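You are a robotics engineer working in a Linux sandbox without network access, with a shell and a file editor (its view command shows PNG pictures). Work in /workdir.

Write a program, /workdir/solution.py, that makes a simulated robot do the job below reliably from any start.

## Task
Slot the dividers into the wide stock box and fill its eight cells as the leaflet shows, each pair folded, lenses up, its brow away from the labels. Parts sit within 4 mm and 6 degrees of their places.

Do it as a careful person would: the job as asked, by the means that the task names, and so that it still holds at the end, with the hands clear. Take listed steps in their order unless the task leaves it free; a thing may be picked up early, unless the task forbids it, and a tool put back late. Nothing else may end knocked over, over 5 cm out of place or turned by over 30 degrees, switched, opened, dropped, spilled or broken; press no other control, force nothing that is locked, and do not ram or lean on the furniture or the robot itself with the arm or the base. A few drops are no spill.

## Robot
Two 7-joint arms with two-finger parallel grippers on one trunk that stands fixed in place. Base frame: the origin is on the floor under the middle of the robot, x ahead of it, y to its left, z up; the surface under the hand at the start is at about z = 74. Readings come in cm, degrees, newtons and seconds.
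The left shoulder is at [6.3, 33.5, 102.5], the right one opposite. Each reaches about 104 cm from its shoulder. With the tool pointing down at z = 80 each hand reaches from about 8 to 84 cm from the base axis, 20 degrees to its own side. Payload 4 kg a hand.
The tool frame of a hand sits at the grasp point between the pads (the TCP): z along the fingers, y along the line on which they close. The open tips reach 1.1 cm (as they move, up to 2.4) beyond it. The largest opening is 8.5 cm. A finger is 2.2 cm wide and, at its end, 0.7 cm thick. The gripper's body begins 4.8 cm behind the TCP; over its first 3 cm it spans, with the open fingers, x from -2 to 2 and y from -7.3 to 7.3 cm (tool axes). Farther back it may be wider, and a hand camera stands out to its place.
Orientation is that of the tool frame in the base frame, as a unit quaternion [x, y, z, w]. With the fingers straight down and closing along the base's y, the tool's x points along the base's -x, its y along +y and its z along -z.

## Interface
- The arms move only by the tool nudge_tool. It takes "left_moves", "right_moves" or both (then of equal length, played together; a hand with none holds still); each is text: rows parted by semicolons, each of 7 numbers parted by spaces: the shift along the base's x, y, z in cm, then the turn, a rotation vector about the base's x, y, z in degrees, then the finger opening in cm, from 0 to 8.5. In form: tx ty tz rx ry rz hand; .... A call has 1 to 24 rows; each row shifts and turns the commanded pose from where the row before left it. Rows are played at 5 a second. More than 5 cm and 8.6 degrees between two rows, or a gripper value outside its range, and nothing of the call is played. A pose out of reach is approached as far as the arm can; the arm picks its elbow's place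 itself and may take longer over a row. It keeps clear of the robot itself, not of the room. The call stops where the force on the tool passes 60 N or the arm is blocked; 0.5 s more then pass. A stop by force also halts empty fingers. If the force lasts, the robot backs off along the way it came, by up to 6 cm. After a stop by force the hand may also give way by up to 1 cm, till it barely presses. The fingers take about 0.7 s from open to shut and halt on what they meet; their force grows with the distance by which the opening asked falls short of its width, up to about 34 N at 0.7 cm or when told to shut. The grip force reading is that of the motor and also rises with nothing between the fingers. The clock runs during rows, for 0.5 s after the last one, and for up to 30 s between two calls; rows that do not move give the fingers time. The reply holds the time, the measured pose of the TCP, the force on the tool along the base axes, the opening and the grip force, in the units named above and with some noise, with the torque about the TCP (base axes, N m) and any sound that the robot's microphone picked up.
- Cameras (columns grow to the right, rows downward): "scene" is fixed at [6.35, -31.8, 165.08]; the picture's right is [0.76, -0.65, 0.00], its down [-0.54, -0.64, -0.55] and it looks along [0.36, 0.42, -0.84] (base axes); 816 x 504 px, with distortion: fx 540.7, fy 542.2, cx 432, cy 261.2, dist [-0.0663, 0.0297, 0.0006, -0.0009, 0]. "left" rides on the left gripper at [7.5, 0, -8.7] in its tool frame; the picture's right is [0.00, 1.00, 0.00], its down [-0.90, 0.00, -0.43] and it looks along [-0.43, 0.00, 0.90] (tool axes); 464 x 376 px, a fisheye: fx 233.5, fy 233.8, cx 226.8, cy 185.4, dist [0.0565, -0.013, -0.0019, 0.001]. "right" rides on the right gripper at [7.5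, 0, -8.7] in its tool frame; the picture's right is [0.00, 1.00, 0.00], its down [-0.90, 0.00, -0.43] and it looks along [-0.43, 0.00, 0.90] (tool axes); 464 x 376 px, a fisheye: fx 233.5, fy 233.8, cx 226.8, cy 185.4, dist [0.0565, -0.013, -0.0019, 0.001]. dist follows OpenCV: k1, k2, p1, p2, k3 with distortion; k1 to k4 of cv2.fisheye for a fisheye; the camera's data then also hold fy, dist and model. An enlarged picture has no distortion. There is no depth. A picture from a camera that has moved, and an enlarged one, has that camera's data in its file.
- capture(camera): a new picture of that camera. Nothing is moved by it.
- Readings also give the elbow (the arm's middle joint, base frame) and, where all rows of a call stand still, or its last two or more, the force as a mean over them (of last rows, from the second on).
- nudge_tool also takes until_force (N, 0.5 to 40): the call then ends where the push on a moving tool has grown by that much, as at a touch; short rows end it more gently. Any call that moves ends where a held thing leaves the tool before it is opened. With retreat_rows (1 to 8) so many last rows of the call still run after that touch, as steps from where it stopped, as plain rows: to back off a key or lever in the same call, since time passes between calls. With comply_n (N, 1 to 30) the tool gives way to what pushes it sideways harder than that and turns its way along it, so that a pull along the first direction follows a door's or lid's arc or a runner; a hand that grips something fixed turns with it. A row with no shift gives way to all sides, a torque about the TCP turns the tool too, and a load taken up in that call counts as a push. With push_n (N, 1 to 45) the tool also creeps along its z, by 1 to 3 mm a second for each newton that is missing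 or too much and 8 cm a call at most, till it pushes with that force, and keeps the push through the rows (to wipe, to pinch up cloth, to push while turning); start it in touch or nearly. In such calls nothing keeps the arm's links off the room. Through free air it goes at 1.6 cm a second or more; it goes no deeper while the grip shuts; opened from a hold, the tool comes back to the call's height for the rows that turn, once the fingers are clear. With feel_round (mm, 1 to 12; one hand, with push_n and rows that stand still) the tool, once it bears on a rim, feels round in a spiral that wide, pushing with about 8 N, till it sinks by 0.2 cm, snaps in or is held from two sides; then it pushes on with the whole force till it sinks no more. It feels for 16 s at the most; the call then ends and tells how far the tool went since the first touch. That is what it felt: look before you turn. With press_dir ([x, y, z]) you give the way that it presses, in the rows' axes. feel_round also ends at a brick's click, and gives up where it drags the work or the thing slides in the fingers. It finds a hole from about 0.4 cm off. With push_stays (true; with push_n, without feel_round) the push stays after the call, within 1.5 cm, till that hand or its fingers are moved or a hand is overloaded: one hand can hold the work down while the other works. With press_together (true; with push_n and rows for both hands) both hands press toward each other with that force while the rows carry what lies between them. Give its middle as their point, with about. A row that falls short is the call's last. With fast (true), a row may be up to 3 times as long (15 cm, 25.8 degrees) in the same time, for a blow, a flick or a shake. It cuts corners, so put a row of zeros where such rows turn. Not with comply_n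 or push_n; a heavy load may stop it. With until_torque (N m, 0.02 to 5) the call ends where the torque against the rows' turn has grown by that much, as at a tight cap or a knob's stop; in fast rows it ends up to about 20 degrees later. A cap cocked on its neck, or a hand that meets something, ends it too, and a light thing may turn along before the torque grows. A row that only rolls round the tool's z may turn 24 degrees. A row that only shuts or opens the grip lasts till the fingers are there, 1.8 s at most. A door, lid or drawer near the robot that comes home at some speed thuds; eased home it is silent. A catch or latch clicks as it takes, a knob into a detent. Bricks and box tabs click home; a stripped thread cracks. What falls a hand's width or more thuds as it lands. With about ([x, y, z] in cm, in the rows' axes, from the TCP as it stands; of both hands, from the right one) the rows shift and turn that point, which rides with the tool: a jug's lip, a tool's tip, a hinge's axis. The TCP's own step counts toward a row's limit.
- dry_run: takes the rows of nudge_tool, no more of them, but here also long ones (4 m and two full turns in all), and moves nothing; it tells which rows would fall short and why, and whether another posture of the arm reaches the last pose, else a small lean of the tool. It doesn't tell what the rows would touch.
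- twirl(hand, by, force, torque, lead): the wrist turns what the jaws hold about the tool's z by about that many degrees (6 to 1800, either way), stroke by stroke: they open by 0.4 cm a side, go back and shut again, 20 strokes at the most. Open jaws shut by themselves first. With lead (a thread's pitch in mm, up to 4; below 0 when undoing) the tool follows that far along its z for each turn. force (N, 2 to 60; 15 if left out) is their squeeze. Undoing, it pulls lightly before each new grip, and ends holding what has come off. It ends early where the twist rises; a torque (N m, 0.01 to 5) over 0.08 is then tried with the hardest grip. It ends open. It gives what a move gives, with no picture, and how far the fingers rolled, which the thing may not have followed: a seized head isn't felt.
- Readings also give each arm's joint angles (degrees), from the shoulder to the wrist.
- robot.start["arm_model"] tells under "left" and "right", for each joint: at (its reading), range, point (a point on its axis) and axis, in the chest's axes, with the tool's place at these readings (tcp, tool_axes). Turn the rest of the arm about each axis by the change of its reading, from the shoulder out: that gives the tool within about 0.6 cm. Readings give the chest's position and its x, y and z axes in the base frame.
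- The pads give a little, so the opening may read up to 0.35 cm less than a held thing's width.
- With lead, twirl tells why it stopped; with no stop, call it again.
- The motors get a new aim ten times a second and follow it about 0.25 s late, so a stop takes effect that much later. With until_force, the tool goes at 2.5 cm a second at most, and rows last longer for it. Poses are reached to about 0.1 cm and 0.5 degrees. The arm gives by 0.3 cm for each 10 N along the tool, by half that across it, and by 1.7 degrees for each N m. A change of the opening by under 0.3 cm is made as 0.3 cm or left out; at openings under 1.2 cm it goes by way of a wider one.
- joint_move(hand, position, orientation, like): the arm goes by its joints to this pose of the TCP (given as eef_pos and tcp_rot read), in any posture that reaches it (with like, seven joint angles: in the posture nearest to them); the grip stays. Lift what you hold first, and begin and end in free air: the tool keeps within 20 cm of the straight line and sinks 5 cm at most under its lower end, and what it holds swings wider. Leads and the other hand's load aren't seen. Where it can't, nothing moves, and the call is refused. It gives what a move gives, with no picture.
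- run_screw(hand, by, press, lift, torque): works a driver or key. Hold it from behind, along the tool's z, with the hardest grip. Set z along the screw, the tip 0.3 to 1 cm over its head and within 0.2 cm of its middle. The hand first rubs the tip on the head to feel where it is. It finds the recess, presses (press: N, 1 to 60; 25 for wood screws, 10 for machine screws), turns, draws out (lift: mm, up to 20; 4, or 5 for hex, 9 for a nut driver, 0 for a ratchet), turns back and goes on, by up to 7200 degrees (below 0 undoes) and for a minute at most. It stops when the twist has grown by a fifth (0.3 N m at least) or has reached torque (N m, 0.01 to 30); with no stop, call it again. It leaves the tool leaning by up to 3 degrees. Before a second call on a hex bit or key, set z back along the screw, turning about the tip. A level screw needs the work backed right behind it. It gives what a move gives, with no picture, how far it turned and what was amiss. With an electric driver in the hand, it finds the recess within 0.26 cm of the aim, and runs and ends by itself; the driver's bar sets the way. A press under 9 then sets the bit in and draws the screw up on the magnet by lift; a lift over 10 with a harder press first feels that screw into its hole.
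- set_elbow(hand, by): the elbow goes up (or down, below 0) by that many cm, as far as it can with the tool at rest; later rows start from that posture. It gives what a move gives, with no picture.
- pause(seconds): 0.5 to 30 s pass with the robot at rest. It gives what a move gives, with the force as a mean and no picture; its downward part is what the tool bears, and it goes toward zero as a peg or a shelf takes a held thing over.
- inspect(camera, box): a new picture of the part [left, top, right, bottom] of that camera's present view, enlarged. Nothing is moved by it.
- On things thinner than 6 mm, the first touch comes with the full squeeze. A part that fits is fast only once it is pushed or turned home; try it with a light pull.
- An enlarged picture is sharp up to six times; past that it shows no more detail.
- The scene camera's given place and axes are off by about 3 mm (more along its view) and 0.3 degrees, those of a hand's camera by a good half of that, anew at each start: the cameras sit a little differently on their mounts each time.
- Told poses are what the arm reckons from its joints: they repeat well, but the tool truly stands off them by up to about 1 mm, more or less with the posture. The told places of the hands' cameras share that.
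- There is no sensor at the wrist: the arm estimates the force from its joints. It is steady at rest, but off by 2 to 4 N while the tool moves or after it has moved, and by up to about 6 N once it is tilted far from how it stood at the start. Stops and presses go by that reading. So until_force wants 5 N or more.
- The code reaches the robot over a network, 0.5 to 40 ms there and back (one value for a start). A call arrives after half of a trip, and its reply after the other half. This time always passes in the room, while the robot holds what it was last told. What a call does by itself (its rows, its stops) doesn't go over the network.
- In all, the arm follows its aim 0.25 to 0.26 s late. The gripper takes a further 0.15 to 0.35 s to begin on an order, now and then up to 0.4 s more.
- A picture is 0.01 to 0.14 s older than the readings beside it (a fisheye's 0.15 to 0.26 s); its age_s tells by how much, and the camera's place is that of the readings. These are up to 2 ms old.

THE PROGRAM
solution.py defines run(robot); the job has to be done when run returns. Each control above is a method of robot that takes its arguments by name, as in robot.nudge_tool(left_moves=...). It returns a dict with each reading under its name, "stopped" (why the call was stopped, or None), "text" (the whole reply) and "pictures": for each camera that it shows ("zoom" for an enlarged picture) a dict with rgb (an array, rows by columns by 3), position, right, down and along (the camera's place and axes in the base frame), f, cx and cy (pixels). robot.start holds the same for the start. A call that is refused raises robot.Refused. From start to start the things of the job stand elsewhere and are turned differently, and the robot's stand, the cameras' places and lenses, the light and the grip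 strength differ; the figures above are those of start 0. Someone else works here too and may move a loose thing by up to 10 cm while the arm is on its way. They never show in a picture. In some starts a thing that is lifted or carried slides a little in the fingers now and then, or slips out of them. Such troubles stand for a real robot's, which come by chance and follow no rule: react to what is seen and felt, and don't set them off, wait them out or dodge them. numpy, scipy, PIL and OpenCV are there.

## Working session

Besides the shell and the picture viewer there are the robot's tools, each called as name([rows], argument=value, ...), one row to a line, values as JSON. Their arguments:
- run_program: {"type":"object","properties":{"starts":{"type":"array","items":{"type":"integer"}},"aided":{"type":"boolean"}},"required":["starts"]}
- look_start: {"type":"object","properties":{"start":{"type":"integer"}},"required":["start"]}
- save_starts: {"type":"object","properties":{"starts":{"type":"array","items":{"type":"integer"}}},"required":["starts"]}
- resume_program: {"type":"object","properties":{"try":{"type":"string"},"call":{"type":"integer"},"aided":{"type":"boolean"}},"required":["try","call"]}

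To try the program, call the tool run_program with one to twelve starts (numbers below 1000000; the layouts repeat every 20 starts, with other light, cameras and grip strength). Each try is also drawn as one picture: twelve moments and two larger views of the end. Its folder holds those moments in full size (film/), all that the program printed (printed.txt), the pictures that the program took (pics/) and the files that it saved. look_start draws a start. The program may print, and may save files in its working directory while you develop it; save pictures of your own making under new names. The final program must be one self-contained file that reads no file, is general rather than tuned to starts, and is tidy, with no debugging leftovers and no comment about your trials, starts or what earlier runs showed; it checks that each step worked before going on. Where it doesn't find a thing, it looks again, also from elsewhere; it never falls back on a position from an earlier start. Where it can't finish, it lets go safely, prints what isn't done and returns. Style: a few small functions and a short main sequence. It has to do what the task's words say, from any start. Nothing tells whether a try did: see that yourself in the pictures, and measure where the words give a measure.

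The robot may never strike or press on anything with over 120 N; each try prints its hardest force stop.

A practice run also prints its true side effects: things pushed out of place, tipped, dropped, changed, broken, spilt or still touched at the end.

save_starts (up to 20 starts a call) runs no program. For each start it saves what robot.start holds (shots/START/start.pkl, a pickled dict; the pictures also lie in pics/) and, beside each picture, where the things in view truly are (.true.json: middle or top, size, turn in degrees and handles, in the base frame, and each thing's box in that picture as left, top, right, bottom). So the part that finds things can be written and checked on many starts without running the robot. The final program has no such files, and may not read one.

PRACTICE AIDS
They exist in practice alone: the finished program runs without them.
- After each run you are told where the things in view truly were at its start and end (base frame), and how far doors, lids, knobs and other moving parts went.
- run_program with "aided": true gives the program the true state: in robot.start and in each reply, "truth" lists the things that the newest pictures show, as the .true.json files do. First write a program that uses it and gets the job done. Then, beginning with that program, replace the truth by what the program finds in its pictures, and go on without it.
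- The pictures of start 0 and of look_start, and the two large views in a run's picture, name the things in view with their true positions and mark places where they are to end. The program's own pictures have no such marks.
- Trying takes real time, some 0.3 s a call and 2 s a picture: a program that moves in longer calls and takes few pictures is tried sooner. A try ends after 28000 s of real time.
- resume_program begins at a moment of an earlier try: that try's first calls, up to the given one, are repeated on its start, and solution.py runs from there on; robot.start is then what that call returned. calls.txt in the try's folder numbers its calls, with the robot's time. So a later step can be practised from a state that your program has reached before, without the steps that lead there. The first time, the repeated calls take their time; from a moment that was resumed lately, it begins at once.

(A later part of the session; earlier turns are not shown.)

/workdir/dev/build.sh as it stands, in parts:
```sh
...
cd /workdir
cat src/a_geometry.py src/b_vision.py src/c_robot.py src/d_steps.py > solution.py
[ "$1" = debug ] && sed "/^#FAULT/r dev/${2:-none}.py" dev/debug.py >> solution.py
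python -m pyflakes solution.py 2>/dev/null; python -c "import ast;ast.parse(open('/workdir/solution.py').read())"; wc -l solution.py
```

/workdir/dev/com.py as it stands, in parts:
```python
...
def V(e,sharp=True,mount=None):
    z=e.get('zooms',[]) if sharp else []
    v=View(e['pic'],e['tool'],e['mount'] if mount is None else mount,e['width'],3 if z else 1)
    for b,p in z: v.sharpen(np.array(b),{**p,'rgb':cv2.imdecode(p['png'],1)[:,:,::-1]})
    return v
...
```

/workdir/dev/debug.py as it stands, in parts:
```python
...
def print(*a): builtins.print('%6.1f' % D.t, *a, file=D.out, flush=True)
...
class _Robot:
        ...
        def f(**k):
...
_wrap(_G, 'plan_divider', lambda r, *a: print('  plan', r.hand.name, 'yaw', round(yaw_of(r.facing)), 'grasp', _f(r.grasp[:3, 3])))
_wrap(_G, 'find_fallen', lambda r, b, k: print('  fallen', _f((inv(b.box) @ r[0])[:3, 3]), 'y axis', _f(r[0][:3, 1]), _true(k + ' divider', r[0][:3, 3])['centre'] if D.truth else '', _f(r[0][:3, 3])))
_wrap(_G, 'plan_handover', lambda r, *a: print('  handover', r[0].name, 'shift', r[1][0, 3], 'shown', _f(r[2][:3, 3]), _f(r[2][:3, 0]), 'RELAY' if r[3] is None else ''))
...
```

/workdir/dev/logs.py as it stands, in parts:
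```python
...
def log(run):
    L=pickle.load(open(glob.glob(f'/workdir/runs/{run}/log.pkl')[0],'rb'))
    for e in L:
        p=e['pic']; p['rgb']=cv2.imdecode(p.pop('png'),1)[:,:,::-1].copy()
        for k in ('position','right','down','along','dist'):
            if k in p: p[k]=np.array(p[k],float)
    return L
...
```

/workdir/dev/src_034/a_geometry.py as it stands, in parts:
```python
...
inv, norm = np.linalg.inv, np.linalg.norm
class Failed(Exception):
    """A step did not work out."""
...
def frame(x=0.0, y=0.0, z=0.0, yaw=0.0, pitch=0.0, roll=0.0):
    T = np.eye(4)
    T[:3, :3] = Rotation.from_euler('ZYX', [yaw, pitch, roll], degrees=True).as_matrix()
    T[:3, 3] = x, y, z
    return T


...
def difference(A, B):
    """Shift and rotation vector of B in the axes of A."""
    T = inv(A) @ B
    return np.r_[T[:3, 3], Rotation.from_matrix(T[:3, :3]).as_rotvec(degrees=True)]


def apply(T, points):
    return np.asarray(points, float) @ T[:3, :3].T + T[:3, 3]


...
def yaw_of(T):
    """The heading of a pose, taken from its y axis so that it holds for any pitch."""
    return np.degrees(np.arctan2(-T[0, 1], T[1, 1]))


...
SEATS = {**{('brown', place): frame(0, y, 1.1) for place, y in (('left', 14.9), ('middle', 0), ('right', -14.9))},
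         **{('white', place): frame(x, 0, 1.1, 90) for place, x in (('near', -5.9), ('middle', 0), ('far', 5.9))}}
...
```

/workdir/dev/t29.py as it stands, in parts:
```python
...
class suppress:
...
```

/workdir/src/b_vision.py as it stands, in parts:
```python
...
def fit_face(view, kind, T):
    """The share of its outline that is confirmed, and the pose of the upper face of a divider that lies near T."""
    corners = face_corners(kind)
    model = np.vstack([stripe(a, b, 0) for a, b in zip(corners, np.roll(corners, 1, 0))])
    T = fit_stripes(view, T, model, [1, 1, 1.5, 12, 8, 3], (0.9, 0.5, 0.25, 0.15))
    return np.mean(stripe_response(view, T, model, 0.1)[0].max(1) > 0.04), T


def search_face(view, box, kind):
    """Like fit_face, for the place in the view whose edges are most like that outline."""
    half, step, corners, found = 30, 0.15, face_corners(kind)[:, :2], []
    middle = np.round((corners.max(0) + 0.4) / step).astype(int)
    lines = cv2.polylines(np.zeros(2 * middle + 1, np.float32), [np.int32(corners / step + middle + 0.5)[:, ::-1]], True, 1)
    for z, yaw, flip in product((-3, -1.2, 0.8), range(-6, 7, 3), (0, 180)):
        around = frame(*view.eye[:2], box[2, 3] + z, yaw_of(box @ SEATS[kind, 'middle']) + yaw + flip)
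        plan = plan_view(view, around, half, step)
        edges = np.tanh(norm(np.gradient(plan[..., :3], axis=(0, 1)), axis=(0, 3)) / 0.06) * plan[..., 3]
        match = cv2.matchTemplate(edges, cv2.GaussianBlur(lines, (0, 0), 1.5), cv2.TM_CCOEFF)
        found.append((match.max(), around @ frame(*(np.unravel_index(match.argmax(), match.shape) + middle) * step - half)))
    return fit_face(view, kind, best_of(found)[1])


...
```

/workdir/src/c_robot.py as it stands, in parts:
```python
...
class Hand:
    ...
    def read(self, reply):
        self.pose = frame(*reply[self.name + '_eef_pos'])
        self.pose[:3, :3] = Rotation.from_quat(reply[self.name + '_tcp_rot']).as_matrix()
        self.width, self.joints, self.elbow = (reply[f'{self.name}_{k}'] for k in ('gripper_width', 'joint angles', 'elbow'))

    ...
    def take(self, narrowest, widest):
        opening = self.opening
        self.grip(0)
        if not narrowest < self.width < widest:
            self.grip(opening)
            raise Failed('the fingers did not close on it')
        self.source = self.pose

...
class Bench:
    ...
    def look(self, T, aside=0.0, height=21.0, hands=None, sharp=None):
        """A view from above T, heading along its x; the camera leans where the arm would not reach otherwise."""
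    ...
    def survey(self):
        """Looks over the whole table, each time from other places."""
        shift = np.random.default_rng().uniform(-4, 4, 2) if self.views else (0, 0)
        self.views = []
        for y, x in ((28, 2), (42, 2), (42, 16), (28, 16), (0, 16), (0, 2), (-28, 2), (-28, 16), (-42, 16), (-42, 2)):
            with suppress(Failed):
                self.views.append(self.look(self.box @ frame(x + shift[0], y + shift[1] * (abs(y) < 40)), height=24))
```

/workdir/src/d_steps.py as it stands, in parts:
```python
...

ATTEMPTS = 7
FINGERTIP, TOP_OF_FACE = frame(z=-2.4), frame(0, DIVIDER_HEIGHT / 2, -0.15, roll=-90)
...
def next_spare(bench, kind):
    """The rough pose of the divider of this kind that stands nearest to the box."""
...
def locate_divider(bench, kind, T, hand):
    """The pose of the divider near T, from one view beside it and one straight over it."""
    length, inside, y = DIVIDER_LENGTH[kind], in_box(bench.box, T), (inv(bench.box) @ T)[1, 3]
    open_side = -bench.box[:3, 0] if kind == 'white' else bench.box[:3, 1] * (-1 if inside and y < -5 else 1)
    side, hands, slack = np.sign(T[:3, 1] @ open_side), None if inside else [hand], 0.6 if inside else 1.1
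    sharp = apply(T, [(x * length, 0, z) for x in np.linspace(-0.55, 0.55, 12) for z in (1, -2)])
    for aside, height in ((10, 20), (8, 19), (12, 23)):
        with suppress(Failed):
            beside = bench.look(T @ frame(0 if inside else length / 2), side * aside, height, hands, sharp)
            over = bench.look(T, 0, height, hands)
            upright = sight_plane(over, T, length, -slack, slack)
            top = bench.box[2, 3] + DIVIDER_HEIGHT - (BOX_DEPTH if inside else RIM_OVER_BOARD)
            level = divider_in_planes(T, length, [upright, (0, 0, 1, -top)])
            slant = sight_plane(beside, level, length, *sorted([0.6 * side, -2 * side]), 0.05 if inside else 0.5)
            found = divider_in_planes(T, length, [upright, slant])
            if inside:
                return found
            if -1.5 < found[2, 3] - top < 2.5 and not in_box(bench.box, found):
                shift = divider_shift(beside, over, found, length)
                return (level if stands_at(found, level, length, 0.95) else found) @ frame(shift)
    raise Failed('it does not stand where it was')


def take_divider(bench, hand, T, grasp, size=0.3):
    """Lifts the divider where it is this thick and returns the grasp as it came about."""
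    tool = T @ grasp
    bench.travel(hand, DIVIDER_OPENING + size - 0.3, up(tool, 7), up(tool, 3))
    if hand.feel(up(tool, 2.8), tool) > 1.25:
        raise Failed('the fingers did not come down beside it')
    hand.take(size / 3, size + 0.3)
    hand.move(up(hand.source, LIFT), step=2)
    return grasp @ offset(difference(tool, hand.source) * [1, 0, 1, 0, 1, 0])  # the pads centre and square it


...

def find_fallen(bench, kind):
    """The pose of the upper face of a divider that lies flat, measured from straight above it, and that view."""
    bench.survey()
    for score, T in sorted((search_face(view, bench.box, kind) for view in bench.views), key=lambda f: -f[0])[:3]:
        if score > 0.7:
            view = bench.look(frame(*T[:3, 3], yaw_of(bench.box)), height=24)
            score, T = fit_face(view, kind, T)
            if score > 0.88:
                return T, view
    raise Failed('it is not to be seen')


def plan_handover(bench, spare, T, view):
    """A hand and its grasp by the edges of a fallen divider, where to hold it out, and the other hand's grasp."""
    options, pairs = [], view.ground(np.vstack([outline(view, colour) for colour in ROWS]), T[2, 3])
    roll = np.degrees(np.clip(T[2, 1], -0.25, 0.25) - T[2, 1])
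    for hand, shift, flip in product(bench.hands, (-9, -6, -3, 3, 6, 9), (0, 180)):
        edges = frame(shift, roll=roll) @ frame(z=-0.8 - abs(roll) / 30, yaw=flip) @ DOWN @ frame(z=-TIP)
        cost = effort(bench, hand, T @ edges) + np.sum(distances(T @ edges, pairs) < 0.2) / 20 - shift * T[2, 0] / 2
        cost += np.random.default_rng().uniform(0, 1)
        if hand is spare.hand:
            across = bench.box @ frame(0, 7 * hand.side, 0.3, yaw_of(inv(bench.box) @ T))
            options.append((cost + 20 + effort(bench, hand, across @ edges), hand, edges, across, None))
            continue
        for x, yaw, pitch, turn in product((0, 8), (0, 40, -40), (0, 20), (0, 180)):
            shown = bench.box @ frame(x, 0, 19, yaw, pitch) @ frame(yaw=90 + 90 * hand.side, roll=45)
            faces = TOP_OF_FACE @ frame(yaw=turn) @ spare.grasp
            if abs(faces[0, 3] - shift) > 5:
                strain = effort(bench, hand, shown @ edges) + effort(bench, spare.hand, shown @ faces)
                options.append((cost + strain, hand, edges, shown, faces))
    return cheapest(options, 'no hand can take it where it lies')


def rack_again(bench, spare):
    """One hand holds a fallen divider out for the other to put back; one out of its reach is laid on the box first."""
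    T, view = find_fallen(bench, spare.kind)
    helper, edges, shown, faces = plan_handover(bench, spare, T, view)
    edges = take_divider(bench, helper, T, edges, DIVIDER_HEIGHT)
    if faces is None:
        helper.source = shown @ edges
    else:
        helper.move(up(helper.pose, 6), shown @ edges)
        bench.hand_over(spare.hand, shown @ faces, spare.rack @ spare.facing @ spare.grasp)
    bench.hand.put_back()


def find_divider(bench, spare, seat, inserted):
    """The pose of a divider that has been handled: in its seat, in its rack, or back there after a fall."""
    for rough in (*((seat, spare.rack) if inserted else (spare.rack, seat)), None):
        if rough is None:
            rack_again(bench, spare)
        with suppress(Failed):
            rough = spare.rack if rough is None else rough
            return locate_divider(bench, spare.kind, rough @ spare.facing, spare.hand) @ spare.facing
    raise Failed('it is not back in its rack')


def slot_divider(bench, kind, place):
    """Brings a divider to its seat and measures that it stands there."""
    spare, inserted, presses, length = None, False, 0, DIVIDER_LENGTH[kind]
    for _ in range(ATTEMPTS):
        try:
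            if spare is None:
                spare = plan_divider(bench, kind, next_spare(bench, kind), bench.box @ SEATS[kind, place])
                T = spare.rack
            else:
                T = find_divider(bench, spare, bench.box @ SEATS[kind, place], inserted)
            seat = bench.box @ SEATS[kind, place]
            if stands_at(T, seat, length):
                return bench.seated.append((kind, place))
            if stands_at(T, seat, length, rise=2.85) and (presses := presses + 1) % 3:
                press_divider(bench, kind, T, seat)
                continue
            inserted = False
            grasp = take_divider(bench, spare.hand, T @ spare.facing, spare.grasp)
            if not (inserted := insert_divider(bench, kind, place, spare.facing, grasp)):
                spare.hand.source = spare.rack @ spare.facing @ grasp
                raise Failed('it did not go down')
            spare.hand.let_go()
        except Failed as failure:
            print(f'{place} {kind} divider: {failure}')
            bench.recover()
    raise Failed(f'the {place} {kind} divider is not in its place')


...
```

View /tmp/m.png

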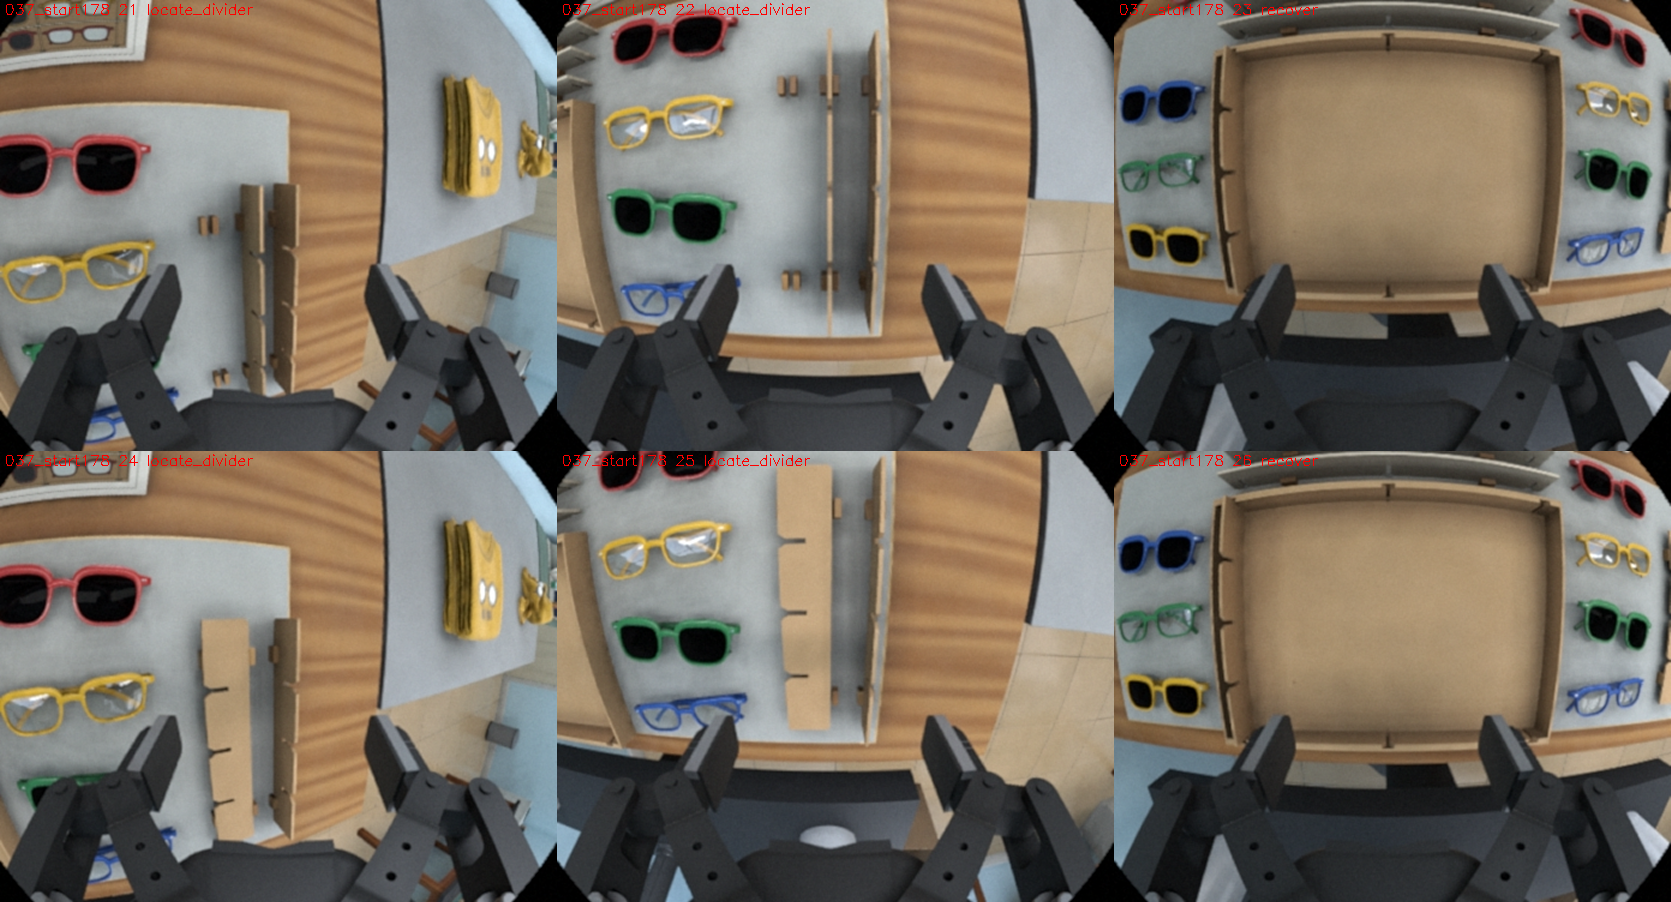

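```bash
cd /workdir; cp -r src dev/src_037; cat dev/com.py; cat dev/logs.py; cat > dev/t63.py <<'E'
exec(open('/workdir/dev/com.py').read())
import glob,time,sys
res=[]
for r in sys.argv[1:]:
  for d in sorted(glob.glob('/workdir/runs/%s*'%r)):
    L=log(d.split('/')[-1])
    for i,e in enumerate(L):
        if e['tag']=='locate_divider' and 'zooms' not in e:
            kind=e['cur'].split()[0]
            t0=time.time(); s,T=search_face(V(e),e['box'],kind)
            ly=[t for t in e['truth'] if t['name']==kind+' divider' and t['tilt']>60]
            res.append((round(s,2),bool(ly),d.split('/')[-1],i,kind,round(time.time()-t0,1)))
neg=sorted([r for r in res if not r[1]],reverse=True); pos=sorted([r for r in res if r[1]])
print(len(neg),neg[:10]); print(len(pos)); [print(p) for p in pos]
E
timeout 550 python dev/t63.py 037
```

```text
import sys; sys.path.insert(0,'/workdir/dev')
from logs import *
for f in ('a_geometry','b_vision','c_robot','d_steps'): exec(open('/workdir/src/%s.py'%f).read())
np.set_printoptions(precision=2,suppress=True,linewidth=170)
def V(e,sharp=True,mount=None):
    z=e.get('zooms',[]) if sharp else []
    v=View(e['pic'],e['tool'],e['mount'] if mount is None else mount,e['width'],3 if z else 1)
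    for b,p in z: v.sharpen(np.array(b),{**p,'rgb':cv2.imdecode(p['png'],1)[:,:,::-1]})
    return v
def crop(e,v,Ts,name,half=60,scale=5,mask=False):
    c=v.project(Ts[0][:3,3]).astype(int); im=e['pic']['rgb'].copy()
    M=np.array([[scale,0,(half-c[0])*scale+(scale-1)/2],[0,scale,(half-c[1])*scale+(scale-1)/2]],float)
    out=cv2.warpAffine(im,M,(2*half*scale,2*half*scale),flags=cv2.INTER_CUBIC)
    if mask:
        m=cv2.warpAffine(v.tint(name[0]),M,(2*half*scale,2*half*scale),flags=cv2.INTER_NEAREST).astype(np.uint8)
        cs,_=cv2.findContours(m,cv2.RETR_LIST,cv2.CHAIN_APPROX_NONE); cv2.drawContours(out,cs,-1,(255,255,255),1)
    for T,col in zip(Ts,((0,255,0),(0,255,255),(255,0,255))):
        for p in v.project(apply(T,WIRES[name[1]][::2,:3]))@M[:,:2].T+M[:,2]: cv2.circle(out,tuple(p.round().astype(int)),1,col,-1)
    return out
import pickle, cv2, numpy as np, glob
def log(run):
    L=pickle.load(open(glob.glob(f'/workdir/runs/{run}/log.pkl')[0],'rb'))
    for e in L:
        p=e['pic']; p['rgb']=cv2.imdecode(p.pop('png'),1)[:,:,::-1].copy()
        for k in ('position','right','down','along','dist'):
            if k in p: p[k]=np.array(p[k],float)
    return L
def mont(ims,cols,out='/tmp/m.png',labels=None,scale=1):
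    if scale!=1: ims=[cv2.resize(i,None,fx=scale,fy=scale,interpolation=cv2.INTER_AREA if scale<1 else cv2.INTER_CUBIC) for i in ims]
    h=max(i.shape[0] for i in ims); w=max(i.shape[1] for i in ims); rows=(len(ims)+cols-1)//cols
    M=np.zeros((rows*h,cols*w,3),np.uint8)
    for k,i in enumerate(ims):
        i=np.ascontiguousarray(i[:,:,::-1] if i.ndim==3 else np.dstack([i]*3))
        if labels: cv2.putText(i,str(labels[k]),(4,14),0,0.5,(0,0,255),1)
        M[k//cols*h:k//cols*h+i.shape[0],k%cols*w:k%cols*w+i.shape[1]]=i
    cv2.imwrite(out,M)
151 [(np.float64(0.99), False, '037_start180', 155, 'brown', 0.9), (np.float64(0.99), False, '037_start180', 153, 'brown', 0.9), (np.float64(0.96), False, '037_start180', 157, 'brown', 0.9), (np.float64(0.96), False, '037_start180', 79, 'brown', 0.9), (np.float64(0.96), False, '037_start180', 53, 'brown', 0.9), (np.float64(0.95), False, '037_start180', 131, 'brown', 0.8), (np.float64(0.95), False, '037_start180', 105, 'brown', 0.8), (np.float64(0.95), False, '037_start180', 75, 'brown', 0.9), (np.float64(0.95), False, '037_start180', 29, 'brown', 0.9), (np.float64(0.9), False, '037_start176', 134, 'brown', 0.7)]
110
(np.float64(0.32), True, '037_start161', 46, 'brown', 0.8)
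(np.float64(0.32), True, '037_start161', 93, 'brown', 0.8)
(np.float64(0.32), True, '037_start161', 117, 'brown', 0.9)
(np.float64(0.33), True, '037_start161', 91, 'brown', 0.8)
(np.float64(0.33), True, '037_start161', 115, 'brown', 0.9)
(np.float64(0.34), True, '037_start161', 44, 'brown', 0.8)
(np.float64(0.34), True, '037_start161', 68, 'brown', 0.8)
(np.float64(0.37), True, '037_start161', 95, 'brown', 0.9)
(np.float64(0.38), True, '037_start161', 48, 'brown', 0.8)
(np.float64(0.38), True, '037_start161', 119, 'brown', 0.9)
(np.float64(0.38), True, '037_start161', 164, 'brown', 0.8)
(np.float64(0.38), True, '037_start161', 166, 'brown', 0.8)
(np.float64(0.4), True, '037_start161', 72, 'brown', 0.9)
(np.float64(0.4), True, '037_start175', 24, 'brown', 0.7)
(np.float64(0.44), True, '037_start175', 20, 'brown', 0.7)
(np.float64(0.48), True, '037_start163', 32, 'brown', 0.7)
(np.float64(0.51), True, '037_start161', 162, 'brown', 0.8)
(np.float64(0.53), True, '037_start173', 77, 'brown', 0.7)
(np.float64(0.53), True, '037_start173', 81, 'brown', 0.7)
(np.float64(0.53), True, '037_start173', 84, 'brown', 0.7)
(np.float64(0.53), True, '037_start173', 86, 'brown', 0.7)
(np.float64(0.55), True, '037_start173', 88, 'brown', 0.7)
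(np.float64(0.56), True, '037_start161', 123, 'brown', 0.9)
(np.float64(0.59), True, '037_start163', 30, 'brown', 0.7)
(np.float64(0.6), True, '037_start161', 26, 'brown', 0.8)
(np.float64(0.62), True, '037_start161', 28, 'brown', 0.8)
(np.float64(0.62), True, '037_start161', 52, 'brown', 0.8)
(np.float64(0.62), True, '037_start161', 74, 'brown', 0.9)
(np.float64(0.62), True, '037_start161', 76, 'brown', 0.8)
(np.float64(0.63), True, '037_start161', 97, 'brown', 0.9)
(np.float64(0.63), True, '037_start161', 147, 'brown', 0.9)
(np.float64(0.63), True, '037_start161', 149, 'brown', 0.9)
(np.float64(0.63), True, '037_start173', 79, 'brown', 0.7)
(np.float64(0.64), True, '037_start161', 30, 'brown', 0.8)
(np.float64(0.64), True, '037_start161', 78, 'brown', 0.9)
(np.float64(0.64), True, '037_start161', 125, 'brown', 0.9)
(np.float64(0.66), True, '037_start161', 70, 'brown', 0.9)
(np.float64(0.66), True, '037_start161', 121, 'brown', 0.9)
(np.float64(0.66), True, '037_start175', 22, 'brown', 0.7)
(np.float64(0.67), True, '037_start161', 99, 'brown', 0.9)
(np.float64(0.67), True, '037_start161', 101, 'brown', 0.9)
(np.float64(0.67), True, '037_start161', 145, 'brown', 0.8)
(np.float64(0.67), True, '037_start164', 44, 'brown', 0.7)
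(np.float64(0.67), True, '037_start164', 55, 'brown', 0.8)
(np.float64(0.68), True, '037_start161', 54, 'brown', 0.8)
(np.float64(0.68), True, '037_start164', 25, 'brown', 0.8)
(np.float64(0.68), True, '037_start164', 27, 'brown', 0.8)
(np.float64(0.68), True, '037_start164', 29, 'brown', 0.7)
(np.float64(0.68), True, '037_start164', 36, 'brown', 0.8)
(np.float64(0.68), True, '037_start164', 57, 'brown', 0.8)
(np.float64(0.7), True, '037_start161', 50, 'brown', 0.8)
(np.float64(0.7), True, '037_start164', 48, 'brown', 0.8)
(np.float64(0.7), True, '037_start164', 59, 'brown', 0.8)
(np.float64(0.71), True, '037_start164', 38, 'brown', 0.8)
(np.float64(0.71), True, '037_start164', 40, 'brown', 0.8)
(np.float64(0.71), True, '037_start164', 46, 'brown', 0.7)
(np.float64(0.79), True, '037_start173', 64, 'brown', 0.7)
(np.float64(0.81), True, '037_start163', 34, 'brown', 0.8)
(np.float64(0.86), True, '037_start163', 38, 'brown', 0.8)
(np.float64(0.89), True, '037_start173', 60, 'brown', 0.7)
(np.float64(0.89), True, '037_start182', 63, 'brown', 0.7)
(np.float64(0.9), True, '037_start161', 20, 'brown', 0.8)
(np.float64(0.9), True, '037_start161', 22, 'brown', 0.8)
(np.float64(0.9), True, '037_start163', 36, 'brown', 0.8)
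(np.float64(0.9), True, '037_start173', 32, 'brown', 0.7)
(np.float64(0.9), True, '037_start173', 54, 'brown', 0.7)
(np.float64(0.9), True, '037_start173', 56, 'brown', 0.7)
(np.float64(0.9), True, '037_start173', 90, 'brown', 0.7)
(np.float64(0.9), True, '037_start173', 92, 'brown', 0.7)
(np.float64(0.9), True, '037_start175', 28, 'brown', 0.7)
(np.float64(0.9), True, '037_start182', 41, 'brown', 0.7)
(np.float64(0.92), True, '037_start161', 139, 'brown', 0.9)
(np.float64(0.92), True, '037_start161', 141, 'brown', 0.9)
(np.float64(0.92), True, '037_start173', 30, 'brown', 0.7)
(np.float64(0.92), True, '037_start173', 58, 'brown', 0.7)
(np.float64(0.92), True, '037_start173', 94, 'brown', 0.7)
(np.float64(0.92), True, '037_start175', 26, 'brown', 0.7)
(np.float64(0.92), True, '037_start182', 39, 'brown', 0.7)
(np.float64(0.93), True, '037_start161', 24, 'brown', 0.8)
(np.float64(0.93), True, '037_start173', 62, 'brown', 0.7)
(np.float64(0.93), True, '037_start175', 30, 'brown', 0.7)
(np.float64(0.93), True, '037_start182', 35, 'brown', 0.7)
(np.float64(0.93), True, '037_start182', 65, 'brown', 0.7)
(np.float64(0.95), True, '037_start161', 143, 'brown', 0.9)
(np.float64(0.96), True, '037_start163', 40, 'brown', 0.8)
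(np.float64(0.96), True, '037_start173', 34, 'brown', 0.7)
(np.float64(0.96), True, '037_start182', 59, 'brown', 0.7)
(np.float64(0.97), True, '037_start164', 33, 'brown', 0.8)
(np.float64(0.97), True, '037_start164', 61, 'brown', 0.7)
(np.float64(0.97), True, '037_start173', 38, 'brown', 0.7)
(np.float64(0.97), True, '037_start182', 43, 'brown', 0.7)
(np.float64(0.97), True, '037_start182', 67, 'brown', 0.7)
(np.float64(0.99), True, '037_start164', 31, 'brown', 0.7)
(np.float64(0.99), True, '037_start164', 42, 'brown', 0.8)
(np.float64(0.99), True, '037_start164', 50, 'brown', 0.8)
(np.float64(0.99), True, '037_start173', 40, 'brown', 0.7)
(np.float64(1.0), True, '037_start164', 52, 'brown', 0.8)
(np.float64(1.0), True, '037_start164', 63, 'brown', 0.7)
(np.float64(1.0), True, '037_start164', 65, 'brown', 0.7)
(np.float64(1.0), True, '037_start173', 36, 'brown', 0.7)
(np.float64(1.0), True, '037_start178', 25, 'brown', 0.8)
(np.float64(1.0), True, '037_start178', 28, 'brown', 0.8)
(np.float64(1.0), True, '037_start178', 31, 'brown', 0.8)
(np.float64(1.0), True, '037_start178', 34, 'brown', 0.8)
(np.float64(1.0), True, '037_start178', 37, 'brown', 0.8)
(np.float64(1.0), True, '037_start178', 40, 'brown', 0.8)
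(np.float64(1.0), True, '037_start182', 33, 'brown', 0.7)
(np.float64(1.0), True, '037_start182', 37, 'brown', 0.7)
(np.float64(1.0), True, '037_start182', 57, 'brown', 0.7)
(np.float64(1.0), True, '037_start182', 61, 'brown', 0.7)
```

```bash
cd /workdir; sed -i 's/^print(len(neg).*/print(len(neg),[(float(n[0]),)+n[2:5] for n in neg[:14]]); print(len(pos))/' dev/t63.py; (timeout 560 python dev/t63.py 029 > /tmp/a1 &  timeout 560 python dev/t63.py 033 034 037_start176 > /tmp/a2; wait); cat /tmp/a1 /tmp/a2
```

```text
124 [(0.91, '029_start123', 42, 'white'), (0.89, '029_start125', 46, 'white'), (0.88, '029_start135', 42, 'white'), (0.86, '029_start121', 45, 'white'), (0.86, '029_start121', 40, 'white'), (0.85, '029_start136', 37, 'white'), (0.85, '029_start135', 37, 'white'), (0.85, '029_start124', 32, 'white'), (0.85, '029_start123', 35, 'white'), (0.83, '029_start130', 45, 'white'), (0.83, '029_start130', 42, 'white'), (0.83, '029_start124', 42, 'white'), (0.83, '029_start124', 37, 'white'), (0.82, '029_start137', 42, 'white')]
0
172 [(0.93, '033_start146', 42, 'white'), (0.9, '037_start176', 134, 'brown'), (0.9, '037_start176', 84, 'brown'), (0.88, '037_start176', 61, 'brown'), (0.87, '033_start141', 42, 'white'), (0.86, '033_start146', 37, 'white'), (0.85, '037_start176', 136, 'brown'), (0.85, '033_start159', 42, 'white'), (0.85, '033_start158', 42, 'white'), (0.84, '037_start176', 109, 'brown'), (0.83, '034_start161', 36, 'white'), (0.83, '033_start141', 32, 'white'), (0.82, '037_start176', 25, 'brown'), (0.82, '033_start158', 32, 'white')]
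35
```

```bash
cd /workdir; cat > dev/t63.py <<'E'
exec(open('/workdir/dev/com.py').read())
import glob,time,sys
res=[]
for r in sys.argv[1:]:
  for d in sorted(glob.glob('/workdir/runs/%s*'%r)):
    L=log(d.split('/')[-1])
    for i,e in enumerate(L):
        if e['tag']=='locate_divider' and 'zooms' not in e:
            kind=e['cur'].split()[0]
            v=V(e); s,T=search_face(v,e['box'],kind)
            ly=[t for t in e['truth'] if t['name']==kind+' divider' and t['tilt']>20]
            S=e['box']@SEATS[kind,'middle']
            lat=(inv(S)@T)[1,3]-apply(inv(S),v.eye)[1]
            res.append((round(float(s),2),bool(ly),d.split('/')[-1],i,kind,round(float(lat),1),round(float(T[2,1]),2)))
neg=sorted([r for r in res if not r[1]],reverse=True); pos=sorted([r for r in res if r[1] and abs(r[5])<4])
print(len(neg),[(n[0],)+n[2:] for n in neg[:8]]); print([(n[0],)+n[2:] for n in neg if abs(n[5])<5][:6]); print([(n[0],)+n[2:4]+n[5:] for n in pos])
E
(timeout 560 python dev/t63.py 029 037_start178 037_start164 > /tmp/a1 &  timeout 560 python dev/t63.py 033 034 037_start176 > /tmp/a2; wait); cat /tmp/a1 /tmp/a2
```

```text
132 [(0.91, '029_start123', 42, 'white', 23.5, 0.19), (0.89, '029_start125', 46, 'white', 22.5, 0.01), (0.88, '029_start135', 42, 'white', 23.9, 0.21), (0.86, '029_start121', 45, 'white', 24.4, 0.27), (0.86, '029_start121', 40, 'white', 25.4, 0.3), (0.85, '029_start136', 37, 'white', 25.8, 0.06), (0.85, '029_start135', 37, 'white', 26.1, 0.33), (0.85, '029_start124', 32, 'white', -2.3, 0.59)]
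[(0.85, '029_start124', 32, 'white', -2.3, 0.59), (0.79, '029_start137', 32, 'white', -2.1, 0.44), (0.78, '029_start131', 40, 'white', -4.5, 0.18), (0.76, '029_start138', 32, 'white', 1.3, -0.09), (0.71, '029_start131', 44, 'white', -4.7, 0.16), (0.7, '029_start123', 45, 'white', -2.0, 0.05)]
[(0.97, '037_start164', 33, -3.2, -0.03), (0.97, '037_start164', 61, -3.5, -0.01), (0.99, '037_start164', 31, -3.0, -0.02), (0.99, '037_start164', 42, -3.4, -0.03), (0.99, '037_start164', 50, -3.0, -0.02), (1.0, '037_start164', 52, -3.0, -0.02), (1.0, '037_start164', 63, -3.6, -0.02), (1.0, '037_start164', 65, -3.6, -0.01), (1.0, '037_start178', 25, 2.0, 0.01), (1.0, '037_start178', 28, 2.0, 0.03), (1.0, '037_start178', 31, 1.9, 0.01), (1.0, '037_start178', 34, 1.9, 0.02), (1.0, '037_start178', 37, 2.0, 0.04), (1.0, '037_start178', 40, 1.9, 0.02)]
172 [(0.93, '033_start146', 42, 'white', 23.8, 0.23), (0.9, '037_start176', 134, 'brown', -24.4, -0.01), (0.9, '037_start176', 84, 'brown', -24.0, -0.03), (0.88, '037_start176', 61, 'brown', -23.7, -0.03), (0.87, '033_start141', 42, 'white', 23.3, 0.18), (0.86, '033_start146', 37, 'white', 26.2, 0.36), (0.85, '037_start176', 136, 'brown', -23.7, 0.01), (0.85, '033_start159', 42, 'white', 24.0, 0.22)]
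[(0.83, '033_start141', 32, 'white', -2.1, 0.43), (0.82, '033_start158', 32, 'white', 1.6, 0.64), (0.79, '034_start160', 32, 'white', -1.7, 0.59), (0.66, '037_start176', 161, 'brown', -3.5, 0.05), (0.64, '037_start176', 138, 'brown', -3.6, 0.07), (0.63, '034_start170', 30, 'brown', -3.9, 0.12)]
[(0.41, '034_start162', 20, 2.7, 0.03), (0.41, '034_start162', 22, 2.8, 0.0), (0.45, '033_start143', 24, 2.6, -0.01), (0.45, '034_start162', 24, 2.7, 0.0), (0.99, '034_start162', 35, 3.7, 0.08)]
```

```bash
cd /workdir; python - <<'E'
import re
p='src/d_steps.py'; s=open(p).read()
s=s.replace("""            over = bench.look(T, 0, height, hands)
            upright =""","""            over = bench.look(T, 0, height, hands)
            score, face = search_face(over, bench.box, kind)
            if score > 0.92 and abs(difference(T, face)[1]) < 4:
                raise Failed('it lies flat')
            upright =""")
s=s.replace("hand.take(size / 3, size + 0.3)","hand.take(max(size - 0.6, 0.1), size + 0.3)")
old=s[s.index("def find_fallen"):s.index("def plan_handover")]
new='''def find_fallen(bench, kind):
    """The pose of the upper face of a divider that lies flat and the view from above that shows it, if one does."""
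    bench.survey()
    for score, T in sorted((search_face(view, bench.box, kind) for view in bench.views), key=lambda f: -f[0])[:3]:
        if score > 0.7:
            view = bench.look(frame(*T[:3, 3], yaw_of(bench.box)), height=24)
            score, T = fit_face(view, kind, T)
            if score > 0.88:
                return T, view
    return None


'''
s=s.replace(old,new)
s=s.replace('''def rack_again(bench, spare):''','''def rack_again(bench, spare, T, view):''').replace("""    T, view = find_fallen(bench, spare.kind)
""","")
old=s[s.index("def find_divider"):s.index("def slot_divider")]
new='''def find_divider(bench, spare, seat, inserted):
    """The pose of a divider that has been handled: in its seat, in its rack, back there after a fall, or elsewhere."""
    def locate(place):
        return locate_divider(bench, spare.kind, place @ spare.facing, spare.hand) @ spare.facing

    for place in (seat, spare.rack) if inserted else (spare.rack, seat):
        with suppress(Failed):
            return locate(place)
    if fallen := find_fallen(bench, spare.kind):
        rack_again(bench, spare, *fallen)
        return locate(spare.rack)
    bench.spares.clear()
    return locate(next_spare(bench, spare.kind))


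'''
s=s.replace(old,new)
s=s.replace("ATTEMPTS = 7","ATTEMPTS = 8")
open(p,'w').write(s)
p='src/b_vision.py'; s=open(p).read()
s=s.replace("product((-3, -1.2, 0.8), range(-6, 7, 3), (0, 180))","product((-3, -1.2, 0.8), range(-12, 13, 3), (0, 180))")
open(p,'w').write(s)
p='dev/debug.py'; s=open(p).read()
s=s.replace("lambda r, b, k: print('  fallen'","lambda r, b, k: r and print('  fallen'")
open(p,'w').write(s)
E
dev/build.sh debug; awk 'length>120{print FILENAME": "FNR": "length}' src/*.py
```

```text
1327 solution.py
src/b_vision.py: 4: 127
src/b_vision.py: 5: 126
src/b_vision.py: 280: 124
src/b_vision.py: 286: 124
src/c_robot.py: 32: 125
src/d_steps.py: 90: 122
src/d_steps.py: 200: 126
```

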